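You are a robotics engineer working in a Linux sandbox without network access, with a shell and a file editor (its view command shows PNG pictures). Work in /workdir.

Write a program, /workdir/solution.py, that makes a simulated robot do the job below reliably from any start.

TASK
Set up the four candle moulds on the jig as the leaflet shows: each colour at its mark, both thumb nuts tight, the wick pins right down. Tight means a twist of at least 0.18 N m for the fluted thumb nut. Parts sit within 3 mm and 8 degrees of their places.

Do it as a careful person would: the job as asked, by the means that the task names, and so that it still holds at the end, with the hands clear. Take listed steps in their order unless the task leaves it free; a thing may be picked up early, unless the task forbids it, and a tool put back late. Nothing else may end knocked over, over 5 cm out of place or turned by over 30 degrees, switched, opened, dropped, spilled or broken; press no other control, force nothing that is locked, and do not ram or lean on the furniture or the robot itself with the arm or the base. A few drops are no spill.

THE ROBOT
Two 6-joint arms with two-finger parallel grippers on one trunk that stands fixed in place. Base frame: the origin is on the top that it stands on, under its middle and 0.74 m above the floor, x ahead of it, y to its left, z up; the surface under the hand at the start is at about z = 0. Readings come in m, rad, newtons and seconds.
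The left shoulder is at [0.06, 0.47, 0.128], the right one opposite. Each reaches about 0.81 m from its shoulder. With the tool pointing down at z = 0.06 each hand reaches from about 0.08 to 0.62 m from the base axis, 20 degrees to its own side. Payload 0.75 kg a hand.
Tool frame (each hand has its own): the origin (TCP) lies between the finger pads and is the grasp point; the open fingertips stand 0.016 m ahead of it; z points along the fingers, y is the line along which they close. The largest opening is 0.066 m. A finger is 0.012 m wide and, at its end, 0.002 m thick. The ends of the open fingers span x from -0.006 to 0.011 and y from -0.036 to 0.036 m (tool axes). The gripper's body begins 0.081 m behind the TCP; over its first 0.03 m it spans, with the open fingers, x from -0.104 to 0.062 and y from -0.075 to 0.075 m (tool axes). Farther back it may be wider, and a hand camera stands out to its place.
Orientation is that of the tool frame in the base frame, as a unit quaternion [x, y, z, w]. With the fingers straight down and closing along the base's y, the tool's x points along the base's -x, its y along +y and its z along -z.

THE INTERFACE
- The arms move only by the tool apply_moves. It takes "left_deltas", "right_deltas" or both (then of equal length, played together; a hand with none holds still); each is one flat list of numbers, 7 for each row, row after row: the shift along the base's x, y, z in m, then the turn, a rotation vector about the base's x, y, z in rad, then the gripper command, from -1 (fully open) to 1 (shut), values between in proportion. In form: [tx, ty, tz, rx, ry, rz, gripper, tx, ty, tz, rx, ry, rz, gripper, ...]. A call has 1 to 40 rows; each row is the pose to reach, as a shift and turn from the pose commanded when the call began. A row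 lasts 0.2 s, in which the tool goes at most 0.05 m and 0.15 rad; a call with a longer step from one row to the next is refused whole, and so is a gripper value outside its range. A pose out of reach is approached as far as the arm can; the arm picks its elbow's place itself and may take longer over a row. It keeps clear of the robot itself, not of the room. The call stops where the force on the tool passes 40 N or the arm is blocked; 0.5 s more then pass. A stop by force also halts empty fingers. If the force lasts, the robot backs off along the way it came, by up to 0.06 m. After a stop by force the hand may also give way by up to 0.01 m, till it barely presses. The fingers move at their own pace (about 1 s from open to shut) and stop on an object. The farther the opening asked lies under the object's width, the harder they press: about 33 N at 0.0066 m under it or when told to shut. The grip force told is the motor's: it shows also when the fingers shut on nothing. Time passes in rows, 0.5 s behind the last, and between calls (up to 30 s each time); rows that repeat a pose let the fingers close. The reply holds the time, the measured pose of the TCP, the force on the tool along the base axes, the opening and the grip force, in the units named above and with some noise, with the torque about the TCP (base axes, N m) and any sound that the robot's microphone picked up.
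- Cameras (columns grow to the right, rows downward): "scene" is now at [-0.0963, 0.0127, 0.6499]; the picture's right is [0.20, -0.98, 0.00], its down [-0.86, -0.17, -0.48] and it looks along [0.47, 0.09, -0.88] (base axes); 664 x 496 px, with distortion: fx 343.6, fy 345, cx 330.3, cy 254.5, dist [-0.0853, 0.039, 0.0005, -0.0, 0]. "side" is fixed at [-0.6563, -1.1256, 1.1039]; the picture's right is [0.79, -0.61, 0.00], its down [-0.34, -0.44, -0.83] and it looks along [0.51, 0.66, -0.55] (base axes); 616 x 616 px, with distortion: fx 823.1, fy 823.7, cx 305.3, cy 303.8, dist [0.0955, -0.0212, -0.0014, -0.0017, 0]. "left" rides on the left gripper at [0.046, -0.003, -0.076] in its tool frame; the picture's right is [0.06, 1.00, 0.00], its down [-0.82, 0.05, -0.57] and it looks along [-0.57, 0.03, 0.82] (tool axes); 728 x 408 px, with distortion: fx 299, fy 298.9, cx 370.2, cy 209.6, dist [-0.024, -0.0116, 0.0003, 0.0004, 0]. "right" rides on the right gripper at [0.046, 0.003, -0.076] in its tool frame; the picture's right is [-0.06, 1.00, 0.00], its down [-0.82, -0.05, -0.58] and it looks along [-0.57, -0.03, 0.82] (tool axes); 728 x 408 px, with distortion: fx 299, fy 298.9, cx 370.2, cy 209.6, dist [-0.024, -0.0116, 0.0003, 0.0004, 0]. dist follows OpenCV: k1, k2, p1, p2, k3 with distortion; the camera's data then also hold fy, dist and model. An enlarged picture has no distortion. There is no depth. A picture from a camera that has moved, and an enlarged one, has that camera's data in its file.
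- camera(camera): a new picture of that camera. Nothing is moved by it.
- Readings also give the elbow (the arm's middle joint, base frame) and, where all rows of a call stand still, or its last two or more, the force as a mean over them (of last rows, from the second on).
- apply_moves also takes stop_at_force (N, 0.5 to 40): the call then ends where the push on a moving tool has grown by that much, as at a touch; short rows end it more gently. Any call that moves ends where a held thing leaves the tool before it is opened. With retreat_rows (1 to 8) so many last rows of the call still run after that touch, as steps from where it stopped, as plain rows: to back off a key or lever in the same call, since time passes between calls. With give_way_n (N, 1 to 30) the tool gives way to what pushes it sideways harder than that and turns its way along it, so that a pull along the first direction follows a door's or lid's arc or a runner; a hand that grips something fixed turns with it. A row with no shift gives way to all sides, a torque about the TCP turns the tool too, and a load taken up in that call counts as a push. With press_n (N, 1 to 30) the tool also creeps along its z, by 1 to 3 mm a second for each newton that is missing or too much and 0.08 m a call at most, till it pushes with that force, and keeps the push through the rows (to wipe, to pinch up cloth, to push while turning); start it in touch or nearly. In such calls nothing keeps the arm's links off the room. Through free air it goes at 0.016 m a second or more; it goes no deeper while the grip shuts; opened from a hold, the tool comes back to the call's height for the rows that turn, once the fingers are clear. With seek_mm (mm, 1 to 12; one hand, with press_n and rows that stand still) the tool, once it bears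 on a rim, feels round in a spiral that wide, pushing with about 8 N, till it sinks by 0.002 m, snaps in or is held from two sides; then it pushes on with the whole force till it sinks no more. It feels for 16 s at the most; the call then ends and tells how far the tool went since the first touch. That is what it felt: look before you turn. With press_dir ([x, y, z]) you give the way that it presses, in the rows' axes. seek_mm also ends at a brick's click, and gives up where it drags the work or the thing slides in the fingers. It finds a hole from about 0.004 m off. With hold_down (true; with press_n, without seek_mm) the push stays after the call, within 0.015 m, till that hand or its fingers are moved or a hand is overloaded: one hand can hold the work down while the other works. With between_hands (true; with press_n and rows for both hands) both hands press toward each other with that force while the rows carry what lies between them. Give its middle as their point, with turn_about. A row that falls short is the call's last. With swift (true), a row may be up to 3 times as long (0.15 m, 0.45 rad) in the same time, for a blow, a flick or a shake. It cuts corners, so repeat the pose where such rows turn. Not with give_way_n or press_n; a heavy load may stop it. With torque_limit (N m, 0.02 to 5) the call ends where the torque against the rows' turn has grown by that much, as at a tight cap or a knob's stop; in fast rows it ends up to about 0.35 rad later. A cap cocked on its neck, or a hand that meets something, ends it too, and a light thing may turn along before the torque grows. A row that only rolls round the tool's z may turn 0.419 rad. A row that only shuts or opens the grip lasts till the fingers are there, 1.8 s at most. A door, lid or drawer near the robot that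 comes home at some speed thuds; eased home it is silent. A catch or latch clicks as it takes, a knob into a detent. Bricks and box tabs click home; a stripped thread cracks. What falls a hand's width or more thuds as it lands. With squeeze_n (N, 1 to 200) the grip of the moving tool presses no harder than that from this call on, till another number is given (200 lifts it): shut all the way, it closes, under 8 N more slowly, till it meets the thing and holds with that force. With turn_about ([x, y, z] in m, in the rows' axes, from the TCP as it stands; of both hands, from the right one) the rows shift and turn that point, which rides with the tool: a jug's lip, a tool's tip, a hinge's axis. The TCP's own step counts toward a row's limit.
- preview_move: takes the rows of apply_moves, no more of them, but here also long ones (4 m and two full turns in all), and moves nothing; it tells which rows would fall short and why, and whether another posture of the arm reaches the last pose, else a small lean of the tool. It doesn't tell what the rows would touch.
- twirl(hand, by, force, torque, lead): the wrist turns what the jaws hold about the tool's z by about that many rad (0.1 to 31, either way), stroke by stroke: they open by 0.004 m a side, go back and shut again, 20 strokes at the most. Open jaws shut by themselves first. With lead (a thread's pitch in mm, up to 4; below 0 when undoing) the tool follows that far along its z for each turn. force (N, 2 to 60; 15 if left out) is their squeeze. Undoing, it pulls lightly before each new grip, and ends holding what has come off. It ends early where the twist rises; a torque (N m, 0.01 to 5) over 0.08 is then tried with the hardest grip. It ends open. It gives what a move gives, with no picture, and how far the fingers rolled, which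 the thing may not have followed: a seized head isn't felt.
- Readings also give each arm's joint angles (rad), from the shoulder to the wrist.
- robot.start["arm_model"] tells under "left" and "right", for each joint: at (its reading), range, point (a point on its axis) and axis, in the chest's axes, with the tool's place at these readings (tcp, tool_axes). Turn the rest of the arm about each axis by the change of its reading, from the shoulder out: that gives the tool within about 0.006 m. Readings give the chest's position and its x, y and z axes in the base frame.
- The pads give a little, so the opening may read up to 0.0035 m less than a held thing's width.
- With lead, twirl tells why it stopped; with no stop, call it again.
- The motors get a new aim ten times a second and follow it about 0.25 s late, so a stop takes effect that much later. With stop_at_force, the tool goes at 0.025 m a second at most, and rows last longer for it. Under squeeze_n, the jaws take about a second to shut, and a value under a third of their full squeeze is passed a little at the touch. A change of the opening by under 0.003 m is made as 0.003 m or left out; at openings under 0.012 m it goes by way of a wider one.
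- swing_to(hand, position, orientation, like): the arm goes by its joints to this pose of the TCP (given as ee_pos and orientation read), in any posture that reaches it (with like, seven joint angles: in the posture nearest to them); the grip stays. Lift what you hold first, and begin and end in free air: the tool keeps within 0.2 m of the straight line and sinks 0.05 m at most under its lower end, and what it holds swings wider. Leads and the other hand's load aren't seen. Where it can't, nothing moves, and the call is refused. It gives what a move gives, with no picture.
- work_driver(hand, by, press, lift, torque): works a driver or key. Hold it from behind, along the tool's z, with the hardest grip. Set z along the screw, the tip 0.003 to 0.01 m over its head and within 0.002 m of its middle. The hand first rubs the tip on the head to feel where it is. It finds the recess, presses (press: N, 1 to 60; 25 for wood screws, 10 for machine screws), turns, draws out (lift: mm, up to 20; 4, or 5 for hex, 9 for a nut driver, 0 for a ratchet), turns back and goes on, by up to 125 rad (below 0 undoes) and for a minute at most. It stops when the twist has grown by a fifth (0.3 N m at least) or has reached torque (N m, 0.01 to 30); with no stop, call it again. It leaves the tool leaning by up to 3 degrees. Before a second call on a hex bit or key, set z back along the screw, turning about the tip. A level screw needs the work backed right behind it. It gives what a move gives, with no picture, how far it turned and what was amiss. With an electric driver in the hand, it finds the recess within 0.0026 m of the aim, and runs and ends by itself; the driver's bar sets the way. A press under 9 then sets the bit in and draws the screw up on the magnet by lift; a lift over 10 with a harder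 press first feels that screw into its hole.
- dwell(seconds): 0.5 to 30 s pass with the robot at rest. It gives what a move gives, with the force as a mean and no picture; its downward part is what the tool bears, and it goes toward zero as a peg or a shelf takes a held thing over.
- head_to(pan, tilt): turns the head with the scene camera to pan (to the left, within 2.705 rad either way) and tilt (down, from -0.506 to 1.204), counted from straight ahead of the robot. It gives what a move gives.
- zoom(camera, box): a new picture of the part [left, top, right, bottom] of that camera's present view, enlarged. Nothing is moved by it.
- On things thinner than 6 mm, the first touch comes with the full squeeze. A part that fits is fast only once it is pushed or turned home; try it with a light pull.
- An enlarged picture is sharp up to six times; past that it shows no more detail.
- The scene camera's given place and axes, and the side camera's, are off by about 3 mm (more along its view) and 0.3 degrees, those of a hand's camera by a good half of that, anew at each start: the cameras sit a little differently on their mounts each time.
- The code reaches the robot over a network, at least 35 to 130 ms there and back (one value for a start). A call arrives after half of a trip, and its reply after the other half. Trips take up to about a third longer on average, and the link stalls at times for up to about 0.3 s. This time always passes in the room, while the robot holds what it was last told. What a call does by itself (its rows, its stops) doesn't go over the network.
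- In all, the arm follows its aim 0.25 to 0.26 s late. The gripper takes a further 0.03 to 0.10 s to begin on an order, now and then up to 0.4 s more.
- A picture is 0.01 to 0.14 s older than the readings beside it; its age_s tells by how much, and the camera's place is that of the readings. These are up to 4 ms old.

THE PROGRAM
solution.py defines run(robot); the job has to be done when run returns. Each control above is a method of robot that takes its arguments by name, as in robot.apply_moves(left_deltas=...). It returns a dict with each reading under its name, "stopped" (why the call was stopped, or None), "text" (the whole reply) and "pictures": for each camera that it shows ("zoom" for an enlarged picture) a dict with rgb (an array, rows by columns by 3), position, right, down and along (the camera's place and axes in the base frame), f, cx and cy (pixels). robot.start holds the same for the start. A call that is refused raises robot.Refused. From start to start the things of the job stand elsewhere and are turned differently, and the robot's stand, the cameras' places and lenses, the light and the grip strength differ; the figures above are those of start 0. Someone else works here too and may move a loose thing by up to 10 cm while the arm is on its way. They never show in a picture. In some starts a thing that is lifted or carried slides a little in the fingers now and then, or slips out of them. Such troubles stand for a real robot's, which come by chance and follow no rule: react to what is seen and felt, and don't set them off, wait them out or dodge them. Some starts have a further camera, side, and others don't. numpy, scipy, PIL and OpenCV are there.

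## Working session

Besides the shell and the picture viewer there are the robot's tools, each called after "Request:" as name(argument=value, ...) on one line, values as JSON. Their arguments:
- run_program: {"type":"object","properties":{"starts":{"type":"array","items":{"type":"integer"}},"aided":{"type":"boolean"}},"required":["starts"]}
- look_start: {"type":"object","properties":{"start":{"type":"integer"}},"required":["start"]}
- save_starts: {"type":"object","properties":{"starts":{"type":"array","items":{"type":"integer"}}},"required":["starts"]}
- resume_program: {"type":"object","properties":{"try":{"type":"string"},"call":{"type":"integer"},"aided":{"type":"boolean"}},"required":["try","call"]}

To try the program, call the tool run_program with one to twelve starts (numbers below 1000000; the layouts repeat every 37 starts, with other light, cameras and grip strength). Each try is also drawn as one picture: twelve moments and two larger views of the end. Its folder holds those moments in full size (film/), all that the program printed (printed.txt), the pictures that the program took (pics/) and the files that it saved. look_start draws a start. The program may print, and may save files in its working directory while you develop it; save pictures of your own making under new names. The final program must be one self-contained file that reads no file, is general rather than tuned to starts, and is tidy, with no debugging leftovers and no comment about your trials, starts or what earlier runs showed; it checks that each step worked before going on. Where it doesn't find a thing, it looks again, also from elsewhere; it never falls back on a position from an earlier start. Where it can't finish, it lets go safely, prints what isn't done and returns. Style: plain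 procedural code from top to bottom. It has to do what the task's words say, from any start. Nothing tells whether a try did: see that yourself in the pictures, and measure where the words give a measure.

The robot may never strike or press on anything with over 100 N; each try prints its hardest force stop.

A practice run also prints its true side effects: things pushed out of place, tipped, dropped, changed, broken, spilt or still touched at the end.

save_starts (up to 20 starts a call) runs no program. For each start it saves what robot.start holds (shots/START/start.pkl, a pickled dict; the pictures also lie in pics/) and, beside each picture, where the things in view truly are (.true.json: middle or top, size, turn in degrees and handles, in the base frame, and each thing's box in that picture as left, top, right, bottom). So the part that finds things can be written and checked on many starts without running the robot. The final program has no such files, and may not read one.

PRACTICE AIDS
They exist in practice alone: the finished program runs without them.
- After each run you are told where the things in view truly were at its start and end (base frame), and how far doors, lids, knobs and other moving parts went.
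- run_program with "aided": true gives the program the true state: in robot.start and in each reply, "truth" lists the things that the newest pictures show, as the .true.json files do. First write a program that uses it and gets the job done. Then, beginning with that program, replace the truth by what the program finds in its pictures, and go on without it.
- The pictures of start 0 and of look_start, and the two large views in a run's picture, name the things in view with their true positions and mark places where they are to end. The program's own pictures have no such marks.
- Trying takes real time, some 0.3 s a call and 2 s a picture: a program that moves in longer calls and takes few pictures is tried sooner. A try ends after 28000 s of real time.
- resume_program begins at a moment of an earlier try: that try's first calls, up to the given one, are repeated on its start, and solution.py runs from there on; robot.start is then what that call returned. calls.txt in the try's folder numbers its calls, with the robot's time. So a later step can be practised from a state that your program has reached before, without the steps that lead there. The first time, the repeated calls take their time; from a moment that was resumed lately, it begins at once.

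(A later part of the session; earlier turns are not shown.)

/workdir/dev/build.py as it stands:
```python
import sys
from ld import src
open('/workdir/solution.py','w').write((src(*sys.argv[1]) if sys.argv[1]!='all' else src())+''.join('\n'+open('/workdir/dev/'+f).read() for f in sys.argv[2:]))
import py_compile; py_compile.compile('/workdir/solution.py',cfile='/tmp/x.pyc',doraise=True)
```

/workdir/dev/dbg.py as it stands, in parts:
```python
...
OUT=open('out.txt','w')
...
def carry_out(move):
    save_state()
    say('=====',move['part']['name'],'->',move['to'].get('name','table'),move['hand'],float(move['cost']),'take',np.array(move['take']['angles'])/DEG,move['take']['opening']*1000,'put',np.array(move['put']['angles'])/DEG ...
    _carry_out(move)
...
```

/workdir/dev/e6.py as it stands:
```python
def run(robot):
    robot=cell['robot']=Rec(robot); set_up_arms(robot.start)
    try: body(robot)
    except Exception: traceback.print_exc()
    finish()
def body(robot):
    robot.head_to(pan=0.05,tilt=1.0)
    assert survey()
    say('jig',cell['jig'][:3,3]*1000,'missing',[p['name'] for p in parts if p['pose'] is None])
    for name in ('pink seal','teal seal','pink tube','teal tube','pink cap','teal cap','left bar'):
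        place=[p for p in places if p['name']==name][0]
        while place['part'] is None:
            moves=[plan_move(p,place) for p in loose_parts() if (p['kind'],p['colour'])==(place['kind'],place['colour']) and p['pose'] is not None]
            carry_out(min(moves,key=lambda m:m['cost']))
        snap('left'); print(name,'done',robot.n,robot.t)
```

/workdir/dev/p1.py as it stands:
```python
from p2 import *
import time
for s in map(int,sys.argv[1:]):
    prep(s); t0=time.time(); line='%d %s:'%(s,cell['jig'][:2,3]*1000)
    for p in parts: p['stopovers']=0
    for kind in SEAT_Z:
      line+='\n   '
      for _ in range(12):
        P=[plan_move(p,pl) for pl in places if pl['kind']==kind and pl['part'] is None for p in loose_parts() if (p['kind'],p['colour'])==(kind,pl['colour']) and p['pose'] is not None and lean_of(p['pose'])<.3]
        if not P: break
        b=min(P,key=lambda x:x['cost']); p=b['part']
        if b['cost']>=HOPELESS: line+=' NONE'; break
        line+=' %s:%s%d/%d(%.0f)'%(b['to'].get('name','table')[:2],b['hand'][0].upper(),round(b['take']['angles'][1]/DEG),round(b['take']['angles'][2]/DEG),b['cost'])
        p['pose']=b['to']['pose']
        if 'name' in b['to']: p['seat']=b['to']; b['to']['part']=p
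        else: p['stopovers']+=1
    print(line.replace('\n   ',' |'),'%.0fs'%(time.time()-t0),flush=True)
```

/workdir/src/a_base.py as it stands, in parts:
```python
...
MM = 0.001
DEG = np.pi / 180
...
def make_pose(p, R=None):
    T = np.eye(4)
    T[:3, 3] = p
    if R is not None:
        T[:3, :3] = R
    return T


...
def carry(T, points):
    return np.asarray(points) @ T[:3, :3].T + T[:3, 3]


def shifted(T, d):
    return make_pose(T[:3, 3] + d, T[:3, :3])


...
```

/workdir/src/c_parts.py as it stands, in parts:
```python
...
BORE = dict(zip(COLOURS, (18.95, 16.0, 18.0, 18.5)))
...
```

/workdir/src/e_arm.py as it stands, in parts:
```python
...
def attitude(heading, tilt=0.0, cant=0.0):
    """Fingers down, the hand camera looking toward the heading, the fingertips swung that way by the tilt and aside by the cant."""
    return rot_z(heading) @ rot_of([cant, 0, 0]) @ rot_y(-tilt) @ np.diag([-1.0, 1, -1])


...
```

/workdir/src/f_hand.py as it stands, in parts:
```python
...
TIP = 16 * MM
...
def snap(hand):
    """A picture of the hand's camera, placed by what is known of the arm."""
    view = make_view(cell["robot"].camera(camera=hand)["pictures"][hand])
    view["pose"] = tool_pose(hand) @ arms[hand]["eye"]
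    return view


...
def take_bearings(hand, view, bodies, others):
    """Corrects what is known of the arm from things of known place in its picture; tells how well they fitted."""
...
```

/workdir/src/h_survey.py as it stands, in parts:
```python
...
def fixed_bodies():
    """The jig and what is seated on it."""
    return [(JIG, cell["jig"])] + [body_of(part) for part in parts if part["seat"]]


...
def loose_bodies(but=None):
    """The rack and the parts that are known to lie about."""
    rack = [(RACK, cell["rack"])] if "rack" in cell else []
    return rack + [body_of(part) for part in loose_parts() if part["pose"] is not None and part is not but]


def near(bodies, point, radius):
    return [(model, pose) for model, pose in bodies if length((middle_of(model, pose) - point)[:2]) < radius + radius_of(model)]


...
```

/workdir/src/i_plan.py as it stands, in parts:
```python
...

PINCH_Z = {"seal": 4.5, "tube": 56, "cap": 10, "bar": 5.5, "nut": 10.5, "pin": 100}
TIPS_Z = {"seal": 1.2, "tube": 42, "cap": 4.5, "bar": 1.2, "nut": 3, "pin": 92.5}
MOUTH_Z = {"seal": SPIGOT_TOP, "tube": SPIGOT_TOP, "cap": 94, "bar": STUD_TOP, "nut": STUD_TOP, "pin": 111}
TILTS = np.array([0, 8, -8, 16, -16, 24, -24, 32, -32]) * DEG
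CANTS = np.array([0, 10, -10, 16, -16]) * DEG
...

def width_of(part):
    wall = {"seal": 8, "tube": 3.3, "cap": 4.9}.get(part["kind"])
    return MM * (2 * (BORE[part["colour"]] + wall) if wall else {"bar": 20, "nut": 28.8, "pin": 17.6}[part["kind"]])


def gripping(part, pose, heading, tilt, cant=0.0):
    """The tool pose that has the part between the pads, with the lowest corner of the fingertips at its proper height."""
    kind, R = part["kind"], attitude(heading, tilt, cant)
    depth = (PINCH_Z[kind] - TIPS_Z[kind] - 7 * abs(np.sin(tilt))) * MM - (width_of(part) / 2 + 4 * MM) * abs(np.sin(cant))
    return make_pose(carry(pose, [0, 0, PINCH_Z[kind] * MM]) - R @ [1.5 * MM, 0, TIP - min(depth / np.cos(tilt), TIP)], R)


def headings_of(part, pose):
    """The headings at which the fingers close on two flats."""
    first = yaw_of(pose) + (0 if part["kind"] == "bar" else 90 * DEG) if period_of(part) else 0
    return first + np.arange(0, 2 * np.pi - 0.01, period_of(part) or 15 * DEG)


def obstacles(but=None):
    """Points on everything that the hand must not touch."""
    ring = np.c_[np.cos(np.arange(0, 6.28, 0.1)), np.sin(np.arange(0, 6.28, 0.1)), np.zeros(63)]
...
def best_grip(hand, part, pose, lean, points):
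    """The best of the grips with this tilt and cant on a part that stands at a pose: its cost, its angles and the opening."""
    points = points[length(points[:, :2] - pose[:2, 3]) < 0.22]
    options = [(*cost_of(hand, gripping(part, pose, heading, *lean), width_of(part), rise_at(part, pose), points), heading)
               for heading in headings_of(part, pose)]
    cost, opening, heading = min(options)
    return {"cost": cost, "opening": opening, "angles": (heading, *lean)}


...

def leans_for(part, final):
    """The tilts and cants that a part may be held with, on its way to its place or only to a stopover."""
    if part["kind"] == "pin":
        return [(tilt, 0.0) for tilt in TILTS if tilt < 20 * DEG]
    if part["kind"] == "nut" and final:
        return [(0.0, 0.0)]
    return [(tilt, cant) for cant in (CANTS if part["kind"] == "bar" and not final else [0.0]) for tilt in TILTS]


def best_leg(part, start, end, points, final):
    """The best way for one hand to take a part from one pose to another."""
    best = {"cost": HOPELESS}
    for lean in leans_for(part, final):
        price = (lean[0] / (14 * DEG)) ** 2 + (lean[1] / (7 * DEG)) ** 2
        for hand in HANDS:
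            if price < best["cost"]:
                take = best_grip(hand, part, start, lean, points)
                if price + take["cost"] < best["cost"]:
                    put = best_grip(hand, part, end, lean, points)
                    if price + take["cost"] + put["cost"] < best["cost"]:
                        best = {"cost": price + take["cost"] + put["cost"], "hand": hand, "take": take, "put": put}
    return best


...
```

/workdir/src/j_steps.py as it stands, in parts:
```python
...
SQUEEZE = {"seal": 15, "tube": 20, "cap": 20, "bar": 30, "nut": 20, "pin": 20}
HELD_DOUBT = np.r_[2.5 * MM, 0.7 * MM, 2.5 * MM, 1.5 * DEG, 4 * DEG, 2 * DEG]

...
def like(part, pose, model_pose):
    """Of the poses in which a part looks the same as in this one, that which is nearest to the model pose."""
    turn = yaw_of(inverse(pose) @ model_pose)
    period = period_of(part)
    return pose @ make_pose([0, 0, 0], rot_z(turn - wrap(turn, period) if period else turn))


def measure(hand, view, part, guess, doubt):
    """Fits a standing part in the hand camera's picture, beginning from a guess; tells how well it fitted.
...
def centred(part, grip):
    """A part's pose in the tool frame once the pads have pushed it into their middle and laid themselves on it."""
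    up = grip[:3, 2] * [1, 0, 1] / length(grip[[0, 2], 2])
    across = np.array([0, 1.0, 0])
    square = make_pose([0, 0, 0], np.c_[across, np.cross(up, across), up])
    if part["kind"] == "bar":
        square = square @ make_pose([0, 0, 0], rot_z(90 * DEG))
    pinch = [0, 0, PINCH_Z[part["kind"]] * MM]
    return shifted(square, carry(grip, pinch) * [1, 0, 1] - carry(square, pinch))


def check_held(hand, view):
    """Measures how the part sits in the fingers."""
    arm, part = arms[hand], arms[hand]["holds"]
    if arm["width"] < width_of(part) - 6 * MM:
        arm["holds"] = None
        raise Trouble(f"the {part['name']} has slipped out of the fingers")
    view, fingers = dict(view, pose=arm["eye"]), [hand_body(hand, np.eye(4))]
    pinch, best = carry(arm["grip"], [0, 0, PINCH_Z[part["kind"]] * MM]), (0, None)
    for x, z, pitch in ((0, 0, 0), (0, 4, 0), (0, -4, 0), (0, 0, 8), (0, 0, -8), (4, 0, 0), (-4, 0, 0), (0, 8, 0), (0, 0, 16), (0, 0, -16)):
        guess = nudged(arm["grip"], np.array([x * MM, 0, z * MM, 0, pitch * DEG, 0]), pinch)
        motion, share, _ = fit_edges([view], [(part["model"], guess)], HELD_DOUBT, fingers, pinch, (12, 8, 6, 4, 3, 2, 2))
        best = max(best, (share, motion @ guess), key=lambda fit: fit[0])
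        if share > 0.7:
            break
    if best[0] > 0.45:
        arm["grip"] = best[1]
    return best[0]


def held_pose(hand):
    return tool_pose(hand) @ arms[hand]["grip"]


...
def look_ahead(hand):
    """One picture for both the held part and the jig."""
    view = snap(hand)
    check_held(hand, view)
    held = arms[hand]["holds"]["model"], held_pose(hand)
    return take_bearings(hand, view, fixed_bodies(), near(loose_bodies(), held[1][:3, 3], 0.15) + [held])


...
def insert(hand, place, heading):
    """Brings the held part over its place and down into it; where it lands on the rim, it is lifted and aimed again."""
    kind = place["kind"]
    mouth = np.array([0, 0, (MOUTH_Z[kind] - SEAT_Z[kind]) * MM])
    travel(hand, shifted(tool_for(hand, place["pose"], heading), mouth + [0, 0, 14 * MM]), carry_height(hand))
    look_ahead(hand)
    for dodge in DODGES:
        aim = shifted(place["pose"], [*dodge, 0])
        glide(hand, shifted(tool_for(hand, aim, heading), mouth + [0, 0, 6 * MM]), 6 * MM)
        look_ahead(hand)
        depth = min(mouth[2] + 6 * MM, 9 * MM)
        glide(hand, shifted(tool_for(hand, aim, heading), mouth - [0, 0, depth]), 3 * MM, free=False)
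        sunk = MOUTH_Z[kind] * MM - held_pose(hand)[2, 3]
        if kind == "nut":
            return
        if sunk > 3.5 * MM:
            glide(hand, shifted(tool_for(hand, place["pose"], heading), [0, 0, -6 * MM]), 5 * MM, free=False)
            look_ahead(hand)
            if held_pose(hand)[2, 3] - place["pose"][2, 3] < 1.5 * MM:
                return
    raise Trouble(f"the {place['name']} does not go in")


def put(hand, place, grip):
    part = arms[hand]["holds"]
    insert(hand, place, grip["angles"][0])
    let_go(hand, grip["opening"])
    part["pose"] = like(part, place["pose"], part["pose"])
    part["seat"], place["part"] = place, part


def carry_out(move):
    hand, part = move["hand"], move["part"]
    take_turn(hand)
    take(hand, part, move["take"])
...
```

Request:
run_program(starts=[1,3,10])

```text
start 1: the program ran to its end; ended at 112 s after 60 calls; force stops 0; side effects: none; picture: runs/011_start1/film.png
truly, at the start (base frame, m): round mould seal middle [0.517, -0.282, 0.004], turned -128.0 degrees; round mould tube middle [0.389, 0.366, 0.035], turned -16.0 degrees; round centring cap middle [0.498, -0.017, 0.012], turned -85.0 degrees; wick pin middle [0.426, -0.251, 0.058], turned -90.0 degrees; square mould seal middle [0.395, -0.494, 0.004], turned -173.0 degrees; square mould tube middle [0.123, 0.147, 0.035], turned -132.0 degrees; square centring cap middle [0.514, 0.26, 0.012], turned -93.0 degrees; wick pin middle [0.426, -0.291, 0.058], turned -90.0 degrees; hexagonal mould seal middle [0.41, 0.461, 0.004], turned 109.0 degrees; hexagonal mould tube middle [0.118, -0.043, 0.035], turned 11.0 degrees; hexagonal centring cap middle [0.196, -0.21, 0.012], turned -100.0 degrees; wick pin middle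 [0.426, -0.331, 0.058], turned -90.0 degrees; octagonal mould seal middle [0.427, 0.278, 0.004], turned 119.0 degrees; octagonal mould tube middle [0.409, 0.141, 0.035], turned -54.0 degrees; octagonal centring cap middle [0.493, -0.126, 0.012], turned -4.0 degrees; wick pin middle [0.426, -0.371, 0.058], turned -90.0 degrees
truly, at the end (base frame, m): round mould seal middle [0.503, -0.257, 0.004], turned -135.0 degrees; round mould tube middle [0.389, 0.366, 0.035], turned -16.0 degrees; round centring cap middle [0.498, -0.017, 0.012], turned -85.0 degrees; wick pin middle [0.426, -0.251, 0.058], turned -90.0 degrees; square mould seal middle [0.395, -0.494, 0.004], turned -173.0 degrees; square mould tube middle [0.123, 0.147, 0.035], turned -132.0 degrees; square centring cap middle [0.514, 0.26, 0.012], turned -93.0 degrees; wick pin middle [0.426, -0.291, 0.058], turned -90.0 degrees; hexagonal mould seal middle [0.41, 0.461, 0.004], turned 109.0 degrees; hexagonal mould tube middle [0.118, -0.043, 0.035], turned 11.0 degrees; hexagonal centring cap middle [0.196, -0.21, 0.012], turned -100.0 degrees; wick pin middle [0.426, -0.331, 0.058], turned -90.0 degrees; octagonal mould seal middle [0.427, 0.278, 0.004], turned 119.0 degrees; octagonal mould tube middle [0.409, 0.141, 0.035], turned -54.0 degrees; octagonal centring cap middle [0.493, -0.126, 0.012], turned -4.0 degrees; wick pin middle [0.426, -0.371, 0.058], turned -90.0 degrees
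Traceback (most recent call last):
  File "solution.py", line 1571, in run
    try: body(robot)
         ~~~~^^^^^^^
  File "solution.py", line 1582, in body
    carry_out(min(moves,key=lambda m:m['cost']))
    ~~~~~~~~~^^^^^^^^^^^^^^^^^^^^^^^^^^^^^^^^^^^
  File "solution.py", line 1564, in carry_out
    _carry_out(move)
    ~~~~~~~~~~^^^^^^
  File "solution.py", line 1491, in carry_out
    take(hand, part, move["take"])
    ~~~~^^^^^^^^^^^^^^^^^^^^^^^^^^
  File "solution.py", line 1359, in take
    look_at(hand, part, 25 * MM)
    ~~~~~~~^^^^^^^^^^^^^^^^^^^^^
  File "solution.py", line 1329, in look_at
    raise Trouble(f"the {part['name']} is not where it was")
<run_path>.Trouble: the pink seal is not where it was

start 3: the program ran to its end; ended at 106 s after 63 calls; force stops 0; side effects: gw seal is still touched; picture: runs/011_start3/film.png
truly, at the start (base frame, m): round mould seal middle [0.036, -0.121, 0.004], turned 133.0 degrees; round mould tube middle [0.169, 0.166, 0.035], turned -93.0 degrees; round centring cap middle [0.457, 0.027, 0.012], turned 57.0 degrees; wick pin middle [0.376, -0.301, 0.058], turned -90.0 degrees; square mould seal middle [0.284, -0.299, 0.004], turned -4.0 degrees; square mould tube middle [0.24, 0.213, 0.035], turned 95.0 degrees; square centring cap middle [0.396, 0.162, 0.012], turned -136.0 degrees; wick pin middle [0.376, -0.341, 0.058], turned -90.0 degrees; hexagonal mould seal middle [0.565, 0.335, 0.004], turned 26.0 degrees; hexagonal mould tube middle [0.2, 0.294, 0.035], turned -173.0 degrees; hexagonal centring cap middle [0.426, -0.488, 0.012], turned -97.0 degrees; wick pin middle [0.376, -0.381, 0.058], turned -90.0 degrees; octagonal mould seal middle [0.401, 0.249, 0.004], turned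 -139.0 degrees; octagonal mould tube middle [0.29, 0.389, 0.035], turned 147.0 degrees; octagonal centring cap middle [0.449, -0.138, 0.012], turned -138.0 degrees; wick pin middle [0.376, -0.421, 0.058], turned -90.0 degrees
truly, at the end (base frame, m): round mould seal middle [0.145, -0.122, 0.004], turned 140.0 degrees; round mould tube middle [0.169, 0.166, 0.035], turned -93.0 degrees; round centring cap middle [0.457, 0.027, 0.012], turned 57.0 degrees; wick pin middle [0.376, -0.301, 0.058], turned -90.0 degrees; square mould seal middle [0.283, -0.299, 0.004], turned -4.0 degrees; square mould tube middle [0.24, 0.213, 0.035], turned 95.0 degrees; square centring cap middle [0.396, 0.162, 0.012], turned -136.0 degrees; wick pin middle [0.376, -0.341, 0.058], turned -90.0 degrees; hexagonal mould seal middle [0.565, 0.335, 0.004], turned 26.0 degrees; hexagonal mould tube middle [0.2, 0.294, 0.035], turned -173.0 degrees; hexagonal centring cap middle [0.426, -0.488, 0.012], turned -97.0 degrees; wick pin middle [0.376, -0.381, 0.058], turned -90.0 degrees; octagonal mould seal middle [0.401, 0.249, 0.004], turned -139.0 degrees; octagonal mould tube middle [0.29, 0.389, 0.035], turned 147.0 degrees; octagonal centring cap middle [0.449, -0.138, 0.012], turned -138.0 degrees; wick pin middle [0.376, -0.421, 0.058], turned -90.0 degrees
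pink seal done 47 70.8
Traceback (most recent call last):
  File "solution.py", line 1571, in run
    try: body(robot)
         ~~~~^^^^^^^
  File "solution.py", line 1582, in body
    carry_out(min(moves,key=lambda m:m['cost']))
    ~~~~~~~~~^^^^^^^^^^^^^^^^^^^^^^^^^^^^^^^^^^^
  File "solution.py", line 1564, in carry_out
    _carry_out(move)
    ~~~~~~~~~~^^^^^^
  File "solution.py", line 1491, in carry_out
    take(hand, part, move["take"])
    ~~~~^^^^^^^^^^^^^^^^^^^^^^^^^^
  File "solution.py", line 1364, in take
    set_fingers(hand, width_of(part) - 1.1 * MM if kind == "seal" else 0, squeeze_n=SQUEEZE[kind])
    ~~~~~~~~~~~^^^^^^^^^^^^^^^^^^^^^^^^^^^^^^^^^^^^^^^^^^^^^^^^^^^^^^^^^^^^^^^^^^^^^^^^^^^^^^^^^^^
  File "solution.py", line 1521, in g
    try: r=fn(*a,**k)
           ~~^^^^^^^^
  File "solution.py", line 592, in set_fingers
    send(hand, [arms[hand]["command"]], **options)
    ~~~~^^^^^^^^^^^^^^^^^^^^^^^^^^^^^^^^^^^^^^^^^^
  File "solution.py", line 559, in send
    raise Trouble(f"the {hand} arm was stopped: {reply['stopped']}")
<run_path>.Trouble: the right arm was stopped: stopped in row 1 (right hand): the held thing left the tool; the commanded pose is now the measured one

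start 10: the program ran to its end; ended at 141 s after 82 calls; force stops 0; side effects: gw seal is still touched; picture: runs/011_start10/film.png
truly, at the start (base frame, m): round mould seal middle [0.11, -0.061, 0.004], turned 161.0 degrees; round mould tube middle [0.513, 0.143, 0.035], turned 95.0 degrees; round centring cap middle [0.153, 0.598, 0.012], turned 4.0 degrees; wick pin middle [0.426, -0.051, 0.058], turned -90.0 degrees; square mould seal middle [0.528, -0.243, 0.004], turned -164.0 degrees; square mould tube middle [0.529, 0.508, 0.035], turned -147.0 degrees; square centring cap middle [0.491, 0.375, 0.012], turned -168.0 degrees; wick pin middle [0.426, -0.091, 0.058], turned -90.0 degrees; hexagonal mould seal middle [0.306, 0.673, 0.004], turned 117.0 degrees; hexagonal mould tube middle [0.382, 0.525, 0.035], turned 41.0 degrees; hexagonal centring cap middle [0.238, -0.087, 0.012], turned 179.0 degrees; wick pin middle [0.426, -0.131, 0.058], turned -90.0 degrees; octagonal mould seal middle [0.325, 0.42, 0.004], turned -164.0 degrees; octagonal mould tube middle [0.405, 0.344, 0.035], turned 37.0 degrees; octagonal centring cap middle [0.151, 0.083, 0.012], turned 18.0 degrees; wick pin middle [0.426, -0.171, 0.058], turned -90.0 degrees
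truly, at the end (base frame, m): round mould seal middle [0.29, 0.327, 0.02], turned 112.0 degrees; round mould tube middle [0.513, 0.143, 0.035], turned 95.0 degrees; round centring cap middle [0.153, 0.598, 0.012], turned 4.0 degrees; wick pin middle [0.426, -0.051, 0.058], turned -90.0 degrees; square mould seal middle [0.116, -0.005, 0.004], turned -90.0 degrees; square mould tube middle [0.529, 0.508, 0.035], turned -147.0 degrees; square centring cap middle [0.491, 0.375, 0.012], turned -168.0 degrees; wick pin middle [0.426, -0.091, 0.058], turned -90.0 degrees; hexagonal mould seal middle [0.306, 0.673, 0.004], turned 117.0 degrees; hexagonal mould tube middle [0.382, 0.525, 0.035], turned 41.0 degrees; hexagonal centring cap middle [0.238, -0.087, 0.012], turned 179.0 degrees; wick pin middle [0.426, -0.131, 0.058], turned -90.0 degrees; octagonal mould seal middle [0.325, 0.42, 0.004], turned -164.0 degrees; octagonal mould tube middle [0.405, 0.344, 0.035], turned 37.0 degrees; octagonal centring cap middle [0.151, 0.083, 0.012], turned 18.0 degrees; wick pin middle [0.426, -0.171, 0.058], turned -90.0 degrees
pink seal done 46 66.8
Traceback (most recent call last):
  File "solution.py", line 1571, in run
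    try: body(robot)
         ~~~~^^^^^^^
  File "solution.py", line 1582, in body
    carry_out(min(moves,key=lambda m:m['cost']))
    ~~~~~~~~~^^^^^^^^^^^^^^^^^^^^^^^^^^^^^^^^^^^
  File "solution.py", line 1564, in carry_out
    _carry_out(move)
    ~~~~~~~~~~^^^^^^
  File "solution.py", line 1491, in carry_out
    take(hand, part, move["take"])
    ~~~~^^^^^^^^^^^^^^^^^^^^^^^^^^
  File "solution.py", line 1364, in take
    set_fingers(hand, width_of(part) - 1.1 * MM if kind == "seal" else 0, squeeze_n=SQUEEZE[kind])
    ~~~~~~~~~~~^^^^^^^^^^^^^^^^^^^^^^^^^^^^^^^^^^^^^^^^^^^^^^^^^^^^^^^^^^^^^^^^^^^^^^^^^^^^^^^^^^^
  File "solution.py", line 1521, in g
    try: r=fn(*a,**k)
           ~~^^^^^^^^
  File "solution.py", line 592, in set_fingers
    send(hand, [arms[hand]["command"]], **options)
    ~~~~^^^^^^^^^^^^^^^^^^^^^^^^^^^^^^^^^^^^^^^^^^
  File "solution.py", line 559, in send
    raise Trouble(f"the {hand} arm was stopped: {reply['stopped']}")
<run_path>.Trouble: the left arm was stopped: stopped in row 1 (left hand): the held thing left the tool; the commanded pose is now the measured one
```

```bash
cd /workdir/runs; sed -n '13,200p' 011_start1/out.txt | cut -c1-190; echo; sed -n '16,36p' 011_start3/out.txt| cut -c1-190; echo; sed -n '17,36p' 011_start10/out.txt| cut -c1-190
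```

```text
 25    47 take_bearings right 0.83 [ 0.87 -0.24 -0.45  0.01  0.53 -0.03]
 27    56 travel right [ 515.27 -285.73   64.  ] off [ 2.63 -1.09  2.89 -0.13 -0.49 -0.08] q [0.37 0.55 1.32 0.03 1.26 0.37]
 28    56 measure right pink seal 0.93 arm [-0.19  0.89 -1.34 -0.18  0.    0.07] part [ 512.95 -285.85    0.45] -0.00 0.16
 29    57 glide right moved [ -2.98   0.7  -34.21] off [ 0.28  0.62  0.89  0.18 -0.2   0.11] F [2.0, 0.1, 4.8] w 66.00
 30    57 measure right pink seal 0.95 arm [-0.13  0.15  0.39 -0.13  0.03  0.01] part [ 512.99 -285.82    0.45] 0.02 0.20
 31    58 glide right moved [  0.18  -0.43 -11.93] off [ 0.29  0.32  2.16  0.06 -0.16  0.3 ] F [2.5, 1.3, 4.3] w 66.00
 32    59 glide right moved [-1.87 -2.14  4.06] off [-1.58 -1.82 -3.79 -0.19  0.41 -0.07] F [0.3, 0.1, -6.0] w 66.00
 33    60 glide right moved [ 1.03 -0.23 -6.15] off [-0.54 -2.04  0.06 -0.11  0.24  0.03] F [-4.9, -1.8, 4.5] w 66.00
 34    61 glide right moved [0.58 0.07 5.7 ] off [ 0.04 -1.98 -4.24 -0.15  0.33  0.06] F [0.3, -0.3, -7.4] w 66.00
 35    62 glide right moved [ 0.24  0.65 -4.26] off [ 0.28 -1.33  1.5   0.07 -0.15 -0.02] F [-1.0, -1.7, 2.7] w 66.00
 36    62 glide right moved [-2.81 -0.27  7.26] off [-2.53 -1.6  -1.23 -0.18  0.41 -0.11] F [-0.6, -0.4, -6.8] w 66.00
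 37    63 glide right moved [ 2.11  1.1  -6.91] off [-0.41 -0.5   1.86  0.08 -0.18 -0.14] F [2.7, 0.4, 4.4] w 66.00
 38    64 relax right moved [-0.09  0.02 -0.18  0.02  0.03 -0.01]
 39    65 set_fingers right 52.80 w 52.60 N 0.40 moved [-0.31  0.12 -0.04 -0.03  0.07  0.06]
 41    66 check_held right 0.92 change [-1.12 -0.25  1.13 -0.65 -3.16 -0.06] foot [-0.32 -0.25 20.15] axis [  3.24  -0.65 -57.2 ]
 42    74 travel right [174.75  15.92  40.13] off [ 0.07  0.09  0.26 -0.03 -0.18  0.18] q [1.33 0.64 1.25 0.03 1.3  0.02]
 43    74 check_held right 0.16 change [0. 0. 0. 0. 0. 0.] foot [-0.32 -0.25 20.15] axis [  3.24  -0.65 -57.2 ]
 44    76 glide right moved [ -0.22   0.36 -22.61] off [-0.15  0.46  0.65  0.12 -0.13  0.11] F [1.0, 2.7, 4.7] w 52.50
 45    76 relax right moved [ 0.09 -0.14  0.94 -0.13  0.08 -0.08]
 46    77 set_fingers right 65.90 w 65.50 N 0.10 moved [ 0.37 -0.1   1.12 -0.1   0.11 -0.04]
 47    79 glide right moved [ 0.34  0.77 17.65] off [ 0.34  0.77 -1.15 -0.19  0.04 -0.14] F [0.6, -1.1, -6.7] w 65.50
 47    79 ===== pink seal -> pink seal left 0.71 take [285.   8.   0.] 65.90 put [225.   8.   0.] 65.90 at [174.9  15.5  -0. ]
 49    86 travel right [ 270. -470.  300.] off [1.02 2.67 0.17 0.03 0.36 0.15] q [-0.   -0.45  1.76  0.04  1.82 -0.01]
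 51    92 travel left [286.25  95.68 190.  ] off [-1.88 -1.01  1.72 -0.36  0.05 -0.21] q [-1.03  0.26  1.34 -0.    1.53  0.54]
 52    92 find_fingers left True
 52    92 take_bearings left 0.80 [-0.2  -7.53  0.96  1.71 -3.81  3.62]
 53    96 travel left [286.25  95.68 190.  ] off [ 0.4   0.64 -0.99 -0.01  0.11  0.12] q [-0.98  0.25  1.37 -0.07  1.52 -0.57]
 54    96 take_bearings left 0.84 [-0.84  0.15 -0.56  0.15 -0.13 -0.15]
 56   104 travel left [286.25 125.68 190.  ] off [ 0.6   1.01  1.04 -0.11 -0.19 -0.13] q [-0.94  0.16  1.49 -0.07  1.49  2.27]
 57   104 take_bearings left 0.83 [ 0.47  0.45 -1.48  0.04  0.3  -0.08]
 59   111 travel left [173.11  22.19  64.57] off [-0.14  1.87  2.15  0.19  0.09 -0.04] q [-1.29  0.33  1.67 -0.07  1.    0.09]

 29    52 glide left moved [ -0.02  -6.12 -33.68] off [-0.79  0.72 -2.58  0.3  -0.02  0.  ] F [-0.7, 8.1, 2.8] w 65.90
 30    52 measure left pink seal 0.92 arm [ 0.17 -0.06  0.48 -0.02  0.02  0.01] part [  39.95 -120.16    0.31] 0.10 0.12
 31    53 glide left moved [  0.39  -1.82 -10.76] off [-0.08  0.59 -0.17  0.12 -0.01  0.03] F [0.8, 1.6, 4.0] w 65.90
 32    53 relax left moved [-0.06 -0.13 -0.46 -0.02 -0.06 -0.02]
 33    54 set_fingers left 52.80 w 52.70 N 0.30 moved [ 0.04  0.28 -0.96  0.06 -0.09 -0.02]
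 35    55 check_held left 0.82 change [-0.45  0.01  1.65  0.   -1.5  -0.  ] foot [ 0.6   0.01 18.77] axis [ -6.31   0.   -56.95]
 37    62 travel left [245.03  80.15  66.72] off [ 2.1   0.79  1.63  0.01 -0.08 -0.03] q [-1.08  0.32  1.69 -0.12  1.1   1.32]
 38    62 check_held left 0.25 change [0. 0. 0. 0. 0. 0.] foot [ 0.6   0.01 18.77] axis [ -6.31   0.   -56.95]
 38    62 take_bearings left 0.82 [-0.19 -0.13 -1.67 -0.21  0.19 -0.04]
 38    62 look_ahead pink seal held off [ 1.88  0.59 31.97 -0.21  0.11  0.  ]
 39    64 glide left moved [-0.88  0.   -7.42] off [ 1.03  0.66  0.54  0.04 -0.19 -0.15] F [0.5, -0.2, 4.3] w 52.40
 40    64 check_held left 0.30 change [0. 0. 0. 0. 0. 0.] foot [ 0.6   0.01 18.77] axis [ -6.31   0.   -56.95]
 40    64 take_bearings left 0.86 [ 0.14 -0.08  0.31 -0.07  0.01  0.05]
 40    64 look_ahead pink seal held off [ 1.23  0.58 24.85 -0.03 -0.18  0.  ]
 41    66 glide left moved [ -1.83  -1.79 -15.45] off [-0.66 -1.21  0.41 -0.22 -0.21  0.01] F [2.1, -2.5, 4.5] w 52.40
 42    67 glide left moved [  0.27   0.05 -11.7 ] off [-0.38 -1.16  3.71 -0.35 -0.11 -0.07] F [1.7, -2.4, 17.0] w 53.20
 43    67 check_held left 0.37 change [0. 0. 0. 0. 0. 0.] foot [ 0.6   0.01 18.77] axis [ -6.31   0.   -56.95]
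 43    67 take_bearings left 0.83 [ 0.04  0.13  0.52  0.04  0.04 -0.01]
 43    67 look_ahead pink seal held off [-0.32 -1.13 -1.77 -0.3  -0.06  0.  ]
 44    68 relax left moved [-0.2   0.23  0.09  0.08  0.05 -0.01]
 45    70 set_fingers left 65.90 w 65.30 N 0.00 moved [-0.07  0.02  0.16  0.   -0.02 -0.01]

 29    48 measure left pink seal 0.88 arm [-0.62  0.62 -0.38  0.04  0.22  0.01] part [112.65 -56.7    0.5 ] 0.04 0.17
 30    49 glide left moved [  0.38  -2.49 -12.53] off [-0.07  0.14 -0.3   0.16 -0.06  0.09] F [-2.5, 15.5, 1.5] w 66.00
 31    50 relax left moved [-0.05 -0.98  0.26 -0.2   0.07  0.03]
 32    51 set_fingers left 52.80 w 52.60 N 0.60 moved [-0.15 -1.03  0.33 -0.24  0.07  0.03]
 34    52 check_held left 0.78 change [-1.45  0.13  0.92 -0.55 -1.76  0.11] foot [ 1.58  0.13 18.94] axis [ -6.27  -0.56 -56.95]
 36    59 travel left [290.77 332.28  67.  ] off [ 0.12 -0.13  0.81 -0.23 -0.13  0.12] q [-0.45 -0.1   2.26 -0.17  1.04  1.94]
 37    59 check_held left 0.78 change [-0.08  0.06  0.47  0.03 -0.98 -0.  ] foot [ 1.49  0.19 19.41] axis [ -5.29  -0.53 -57.05]
 37    59 take_bearings left 0.83 [-0.57  0.11 -1.57 -0.17  0.22 -0.12]
 37    59 look_ahead pink seal held off [-0.54 -0.29 30.79 -1.08  0.81  0.  ]
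 38    60 glide left moved [ 0.17 -0.18 -6.75] off [-0.1  -0.1   0.03 -0.14 -0.11 -0.03] F [3.6, 0.6, 5.3] w 52.60
 39    60 check_held left 0.76 change [ 0.04 -0.03  0.02  0.25  0.15 -0.04] foot [ 1.53  0.16 19.43] axis [ -5.44  -0.27 -57.04]
 39    60 take_bearings left 0.87 [-0.09 -0.21  0.12 -0.07 -0.03 -0.05]
 39    60 look_ahead pink seal held off [-0.13 -0.34 24.12  0.08 -0.07 -0.  ]
 40    62 glide left moved [  0.52   0.16 -14.56] off [ 0.36 -0.21  0.56 -0.14 -0.14 -0.03] F [1.1, -1.4, 5.5] w 52.60
 41    64 glide left moved [ -0.14   0.1  -13.18] off [ 0.22 -0.11  2.38 -0.06 -0.05 -0.13] F [-0.6, 0.3, 17.1] w 52.90
 42    64 check_held left 0.59 change [-1.5  -0.07 -2.29  0.12 -1.41 -0.03] foot [ 0.03  0.09 17.14] axis [ -4.04  -0.15 -57.16]
 42    64 take_bearings left 0.86 [ 0.52 -0.16  0.61 -0.01  0.02 -0.01]
 42    64 look_ahead pink seal held off [-0.2  -1.15 -0.59 -0.98  1.06  0.  ]
 43    65 relax left moved [ 0.03 -0.04  0.04 -0.03 -0.02  0.01]
 44    66 set_fingers left 65.90 w 65.80 N 0.00 moved [ 0.19 -0.2   0.2  -0.05 -0.05  0.01]
```

```bash
cd /workdir/dev; python3 - <<'E'
f='../src/i_plan.py'; s=open(f).read()
s=s.replace('''PINCH_Z = {"seal": 4.5,''','''PINCH_Z = {"seal": 6.5,''').replace('''TIPS_Z = {"seal": 1.2,''','''TIPS_Z = {"seal": 3.6,''')
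a=s.index('def width_of('); b=s.index('def headings_of')
s=s[:a]+'''def width_of(part):
    """What lies between the pads; a seal would squash, so it is taken by its wall."""
    wall = {"tube": 3.3, "cap": 4.9}.get(part["kind"])
    return MM * (2 * (BORE[part["colour"]] + wall) if wall else {"seal": 8, "bar": 20, "nut": 28.8, "pin": 17.6}[part["kind"]])


def offset_of(part):
    """How far from a part's axis the fingers meet."""
    return (BORE[part["colour"]] + 4) * MM if part["kind"] == "seal" else 0.0


def gripping(part, pose, heading, tilt, cant, side):
    """The tool pose that has the part between the pads, with the lowest corner of the fingertips at its proper height."""
    kind, R = part["kind"], attitude(heading, tilt, cant)
    depth = (PINCH_Z[kind] - TIPS_Z[kind] - 7 * abs(np.sin(tilt))) * MM - (width_of(part) / 2 + 4 * MM) * abs(np.sin(cant))
    pinch = [1.5 * MM, side * offset_of(part), TIP - min(depth / np.cos(tilt), TIP)]
    return make_pose(carry(pose, [0, 0, PINCH_Z[kind] * MM]) - R @ pinch, R)


'''+s[b:]
a=s.index('def leans_for('); b=s.index('def best_leg')
s=s[:a]+'''def leans_for(part, final):
    """The tilts, cants and sides that a part may be held with, on its way to its place or only to a stopover."""
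    kind = part["kind"]
    tilts = [0.0] if kind == "nut" and final else TILTS[TILTS < 20 * DEG] if kind == "pin" else TILTS
    cants = CANTS if kind == "bar" and not final else [0.0]
    return [(tilt, cant, side) for cant in cants for tilt in tilts for side in ((1, -1) if kind == "seal" else (0,))]


'''+s[b:]
s=s.replace('"""The best of the grips with this tilt and cant on','"""The best of the grips with this tilt, cant and side on')
open(f,'w').write(s)
f='../src/j_steps.py'; s=open(f).read()
s=s.replace('''width_of(part) - 1.1 * MM if kind == "seal" else 0, squeeze_n''','''0, squeeze_n''')
s=s.replace('''    return shifted(square, carry(grip, pinch) * [1, 0, 1] - carry(square, pinch))
''','''    x, y, z = carry(grip, pinch)
    return shifted(square, [x, np.sign(y) * offset_of(part), z] - carry(square, pinch))
''')
s=s.replace('''carry(arm["grip"], [0, 0, PINCH_Z[part["kind"]] * MM]), (0, None)''','''carry(arm["grip"], [0, 0, PINCH_Z[part["kind"]] * MM]) * [1, 0, 1], (0, None)''')
s=s.replace('HELD_DOUBT = np.r_[2.5 * MM, 0.7 * MM, 2.5 * MM, 1.5 * DEG, 4 * DEG, 2 * DEG]','HELD_DOUBT = np.r_[2.5 * MM, 0.8 * MM, 2.5 * MM, 2.5 * DEG, 4 * DEG, 2.5 * DEG]')
s=s.replace('''        depth = min(mouth[2] + 6 * MM, 9 * MM)
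''','''        depth = 4.5 * MM if kind == "seal" else 9 * MM
''')
s=s.replace('''        if kind == "nut":
            return
''','''        if kind == "nut":
            return
        if kind == "seal":
            look_ahead(hand)
            if MOUTH_Z[kind] * MM - held_pose(hand)[2, 3] > 2 * MM:
                return
            continue
''')
s=s.replace('''    part["pose"] = like(part, place["pose"], part["pose"])
    part["seat"], place["part"] = place, part
''','''    part["pose"] = like(part, place["pose"], part["pose"])
    view = snap(hand)
    take_bearings(hand, view, fixed_bodies(), near(loose_bodies(), place["pose"][:3, 3], 0.15))
    measure(hand, view, part, part["pose"], [1 * MM, 1 * MM, 3 * MM, 3 * DEG, 3 * DEG, 2 * DEG])
    part["pose"] = like(part, place["pose"], part["pose"])
    part["seat"], place["part"] = place, part
''')
open(f,'w').write(s)
s=open('e6.py').read()
s=s.replace("except Exception: traceback.print_exc()","except Exception as e: OUT.write(traceback.format_exc()); OUT.flush(); print(repr(e)[:150])").replace("snap('left'); print(name,'done',robot.n,robot.t)","")
s=s.replace("('pink seal','teal seal','pink tube'","('pink seal','teal seal','yellow seal','purple seal','pink tube'")
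open('e6.py','w').write(s)
s=open('dbg.py').read()
s=s.replace("np.array(move['take']['angles'])/DEG","np.array(move['take']['angles'])/[DEG,DEG,DEG,1]").replace("np.array(move['put']['angles'])/DEG","np.array(move['put']['angles'])/[DEG,DEG,DEG,1]")
open('dbg.py','w').write(s)
E
python3 build.py all rec.py dbg.py e6.py; python3 p1.py 1 | cut -c1-150
```

```text
1 [285.77  -4.24]: | ye:L0/0(14) te:R8/0(19) ta:R0/0(19) pi:L0/0(14) ta:L0/0(19) pu:R0/0(14) | pi:L0/0(0) ye:R0/0(0) te:L0/0(0) pu:L24/0(5) | ye:R0/0(
```

Request:
run_program(starts=[1,3,10])

```text
start 1: the program ran to its end; ended at 441 s after 262 calls; force stops 0; side effects: none; picture: runs/012_start1/film.png
truly, at the start (base frame, m): round mould seal middle [0.517, -0.282, 0.004], turned -128.0 degrees; round mould tube middle [0.389, 0.366, 0.035], turned -16.0 degrees; round centring cap middle [0.498, -0.017, 0.012], turned -85.0 degrees; wick pin middle [0.426, -0.251, 0.058], turned -90.0 degrees; square mould seal middle [0.395, -0.494, 0.004], turned -173.0 degrees; square mould tube middle [0.123, 0.147, 0.035], turned -132.0 degrees; square centring cap middle [0.514, 0.26, 0.012], turned -93.0 degrees; wick pin middle [0.426, -0.291, 0.058], turned -90.0 degrees; hexagonal mould seal middle [0.41, 0.461, 0.004], turned 109.0 degrees; hexagonal mould tube middle [0.118, -0.043, 0.035], turned 11.0 degrees; hexagonal centring cap middle [0.196, -0.21, 0.012], turned -100.0 degrees; wick pin middle [0.426, -0.331, 0.058], turned -90.0 degrees; octagonal mould seal middle [0.427, 0.278, 0.004], turned 119.0 degrees; octagonal mould tube middle [0.409, 0.141, 0.035], turned -54.0 degrees; octagonal centring cap middle [0.493, -0.126, 0.012], turned -4.0 degrees; wick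 pin middle [0.426, -0.371, 0.058], turned -90.0 degrees
truly, at the end (base frame, m): round mould seal middle [0.29, 0.128, 0.02], turned -7.0 degrees; round mould tube middle [0.29, 0.127, 0.059], turned -61.0 degrees; round centring cap middle [0.29, 0.127, 0.099], turned -70.0 degrees; wick pin middle [0.426, -0.251, 0.058], turned -90.0 degrees; square mould seal middle [0.29, 0.037, 0.02], turned -90.0 degrees; square mould tube middle [0.291, 0.037, 0.059], turned 180.0 degrees; square centring cap middle [0.291, 0.037, 0.099], turned 180.0 degrees; wick pin middle [0.426, -0.291, 0.058], turned -90.0 degrees; hexagonal mould seal middle [0.29, -0.038, 0.02], turned -30.0 degrees; hexagonal mould tube middle [0.118, -0.043, 0.035], turned 11.0 degrees; hexagonal centring cap middle [0.196, -0.21, 0.012], turned -100.0 degrees; wick pin middle [0.426, -0.331, 0.058], turned -90.0 degrees; octagonal mould seal middle [0.289, -0.128, 0.03], turned 1.0 degrees; octagonal mould tube middle [0.409, 0.141, 0.035], turned -54.0 degrees; octagonal centring cap middle [0.493, -0.126, 0.012], turned -4.0 degrees; wick pin middle [0.426, -0.371, 0.058], turned -90.0 degrees
Trouble('the bar is not where it was')

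start 3: the program ran to its end; ended at 145 s after 94 calls; force stops 1, the hardest at 40 N; side effects: gw seal is still touched; picture: runs/012_start3/film.png
truly, at the start (base frame, m): round mould seal middle [0.036, -0.121, 0.004], turned 133.0 degrees; round mould tube middle [0.169, 0.166, 0.035], turned -93.0 degrees; round centring cap middle [0.457, 0.027, 0.012], turned 57.0 degrees; wick pin middle [0.376, -0.301, 0.058], turned -90.0 degrees; square mould seal middle [0.284, -0.299, 0.004], turned -4.0 degrees; square mould tube middle [0.24, 0.213, 0.035], turned 95.0 degrees; square centring cap middle [0.396, 0.162, 0.012], turned -136.0 degrees; wick pin middle [0.376, -0.341, 0.058], turned -90.0 degrees; hexagonal mould seal middle [0.565, 0.335, 0.004], turned 26.0 degrees; hexagonal mould tube middle [0.2, 0.294, 0.035], turned -173.0 degrees; hexagonal centring cap middle [0.426, -0.488, 0.012], turned -97.0 degrees; wick pin middle [0.376, -0.381, 0.058], turned -90.0 degrees; octagonal mould seal middle [0.401, 0.249, 0.004], turned -139.0 degrees; octagonal mould tube middle [0.29, 0.389, 0.035], turned 147.0 degrees; octagonal centring cap middle [0.449, -0.138, 0.012], turned -138.0 degrees; wick pin middle [0.376, -0.421, 0.058], turned -90.0 degrees
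truly, at the end (base frame, m): round mould seal middle [0.24, 0.077, 0.02], turned 2.0 degrees; round mould tube middle [0.169, 0.166, 0.035], turned -93.0 degrees; round centring cap middle [0.457, 0.027, 0.012], turned 57.0 degrees; wick pin middle [0.376, -0.301, 0.058], turned -90.0 degrees; square mould seal middle [0.239, -0.015, 0.042], turned -1.0 degrees; square mould tube middle [0.24, 0.213, 0.035], turned 95.0 degrees; square centring cap middle [0.396, 0.162, 0.012], turned -136.0 degrees; wick pin middle [0.376, -0.341, 0.058], turned -90.0 degrees; hexagonal mould seal middle [0.565, 0.335, 0.004], turned 26.0 degrees; hexagonal mould tube middle [0.2, 0.294, 0.035], turned -173.0 degrees; hexagonal centring cap middle [0.426, -0.488, 0.012], turned -97.0 degrees; wick pin middle [0.376, -0.381, 0.058], turned -90.0 degrees; octagonal mould seal middle [0.401, 0.249, 0.004], turned -139.0 degrees; octagonal mould tube middle [0.29, 0.389, 0.035], turned 147.0 degrees; octagonal centring cap middle [0.449, -0.138, 0.012], turned -138.0 degrees; wick pin middle [0.376, -0.421, 0.058], turned -90.0 degrees
Trouble('the right arm was stopped: stopped in row 3 (right hand): the force on the tool passed its limit at 40 N (the readings are from after the sto

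start 10: the program ran to its end; ended at 75 s after 36 calls; force stops 0; side effects: none; picture: runs/012_start10/film.png
truly, at the start (base frame, m): round mould seal middle [0.11, -0.061, 0.004], turned 161.0 degrees; round mould tube middle [0.513, 0.143, 0.035], turned 95.0 degrees; round centring cap middle [0.153, 0.598, 0.012], turned 4.0 degrees; wick pin middle [0.426, -0.051, 0.058], turned -90.0 degrees; square mould seal middle [0.528, -0.243, 0.004], turned -164.0 degrees; square mould tube middle [0.529, 0.508, 0.035], turned -147.0 degrees; square centring cap middle [0.491, 0.375, 0.012], turned -168.0 degrees; wick pin middle [0.426, -0.091, 0.058], turned -90.0 degrees; hexagonal mould seal middle [0.306, 0.673, 0.004], turned 117.0 degrees; hexagonal mould tube middle [0.382, 0.525, 0.035], turned 41.0 degrees; hexagonal centring cap middle [0.238, -0.087, 0.012], turned 179.0 degrees; wick pin middle [0.426, -0.131, 0.058], turned -90.0 degrees; octagonal mould seal middle [0.325, 0.42, 0.004], turned -164.0 degrees; octagonal mould tube middle [0.405, 0.344, 0.035], turned 37.0 degrees; octagonal centring cap middle [0.151, 0.083, 0.012], turned 18.0 degrees; wick pin middle [0.426, -0.171, 0.058], turned -90.0 degrees
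truly, at the end (base frame, m): round mould seal middle [0.355, 0.296, 0.013], turned 44.0 degrees; round mould tube middle [0.513, 0.143, 0.035], turned 95.0 degrees; round centring cap middle [0.153, 0.598, 0.012], turned 4.0 degrees; wick pin middle [0.426, -0.051, 0.058], turned -90.0 degrees; square mould seal middle [0.528, -0.243, 0.004], turned -164.0 degrees; square mould tube middle [0.529, 0.508, 0.035], turned -147.0 degrees; square centring cap middle [0.491, 0.375, 0.012], turned -168.0 degrees; wick pin middle [0.426, -0.091, 0.058], turned -90.0 degrees; hexagonal mould seal middle [0.306, 0.673, 0.004], turned 117.0 degrees; hexagonal mould tube middle [0.382, 0.525, 0.035], turned 41.0 degrees; hexagonal centring cap middle [0.238, -0.087, 0.012], turned 179.0 degrees; wick pin middle [0.426, -0.131, 0.058], turned -90.0 degrees; octagonal mould seal middle [0.325, 0.42, 0.004], turned -164.0 degrees; octagonal mould tube middle [0.405, 0.344, 0.035], turned 37.0 degrees; octagonal centring cap middle [0.151, 0.083, 0.012], turned 18.0 degrees; wick pin middle [0.426, -0.171, 0.058], turned -90.0 degrees
Trouble('the left arm was stopped: stopped in row 9 (left hand): the held thing left the tool; the commanded pose is now the measured one')
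```

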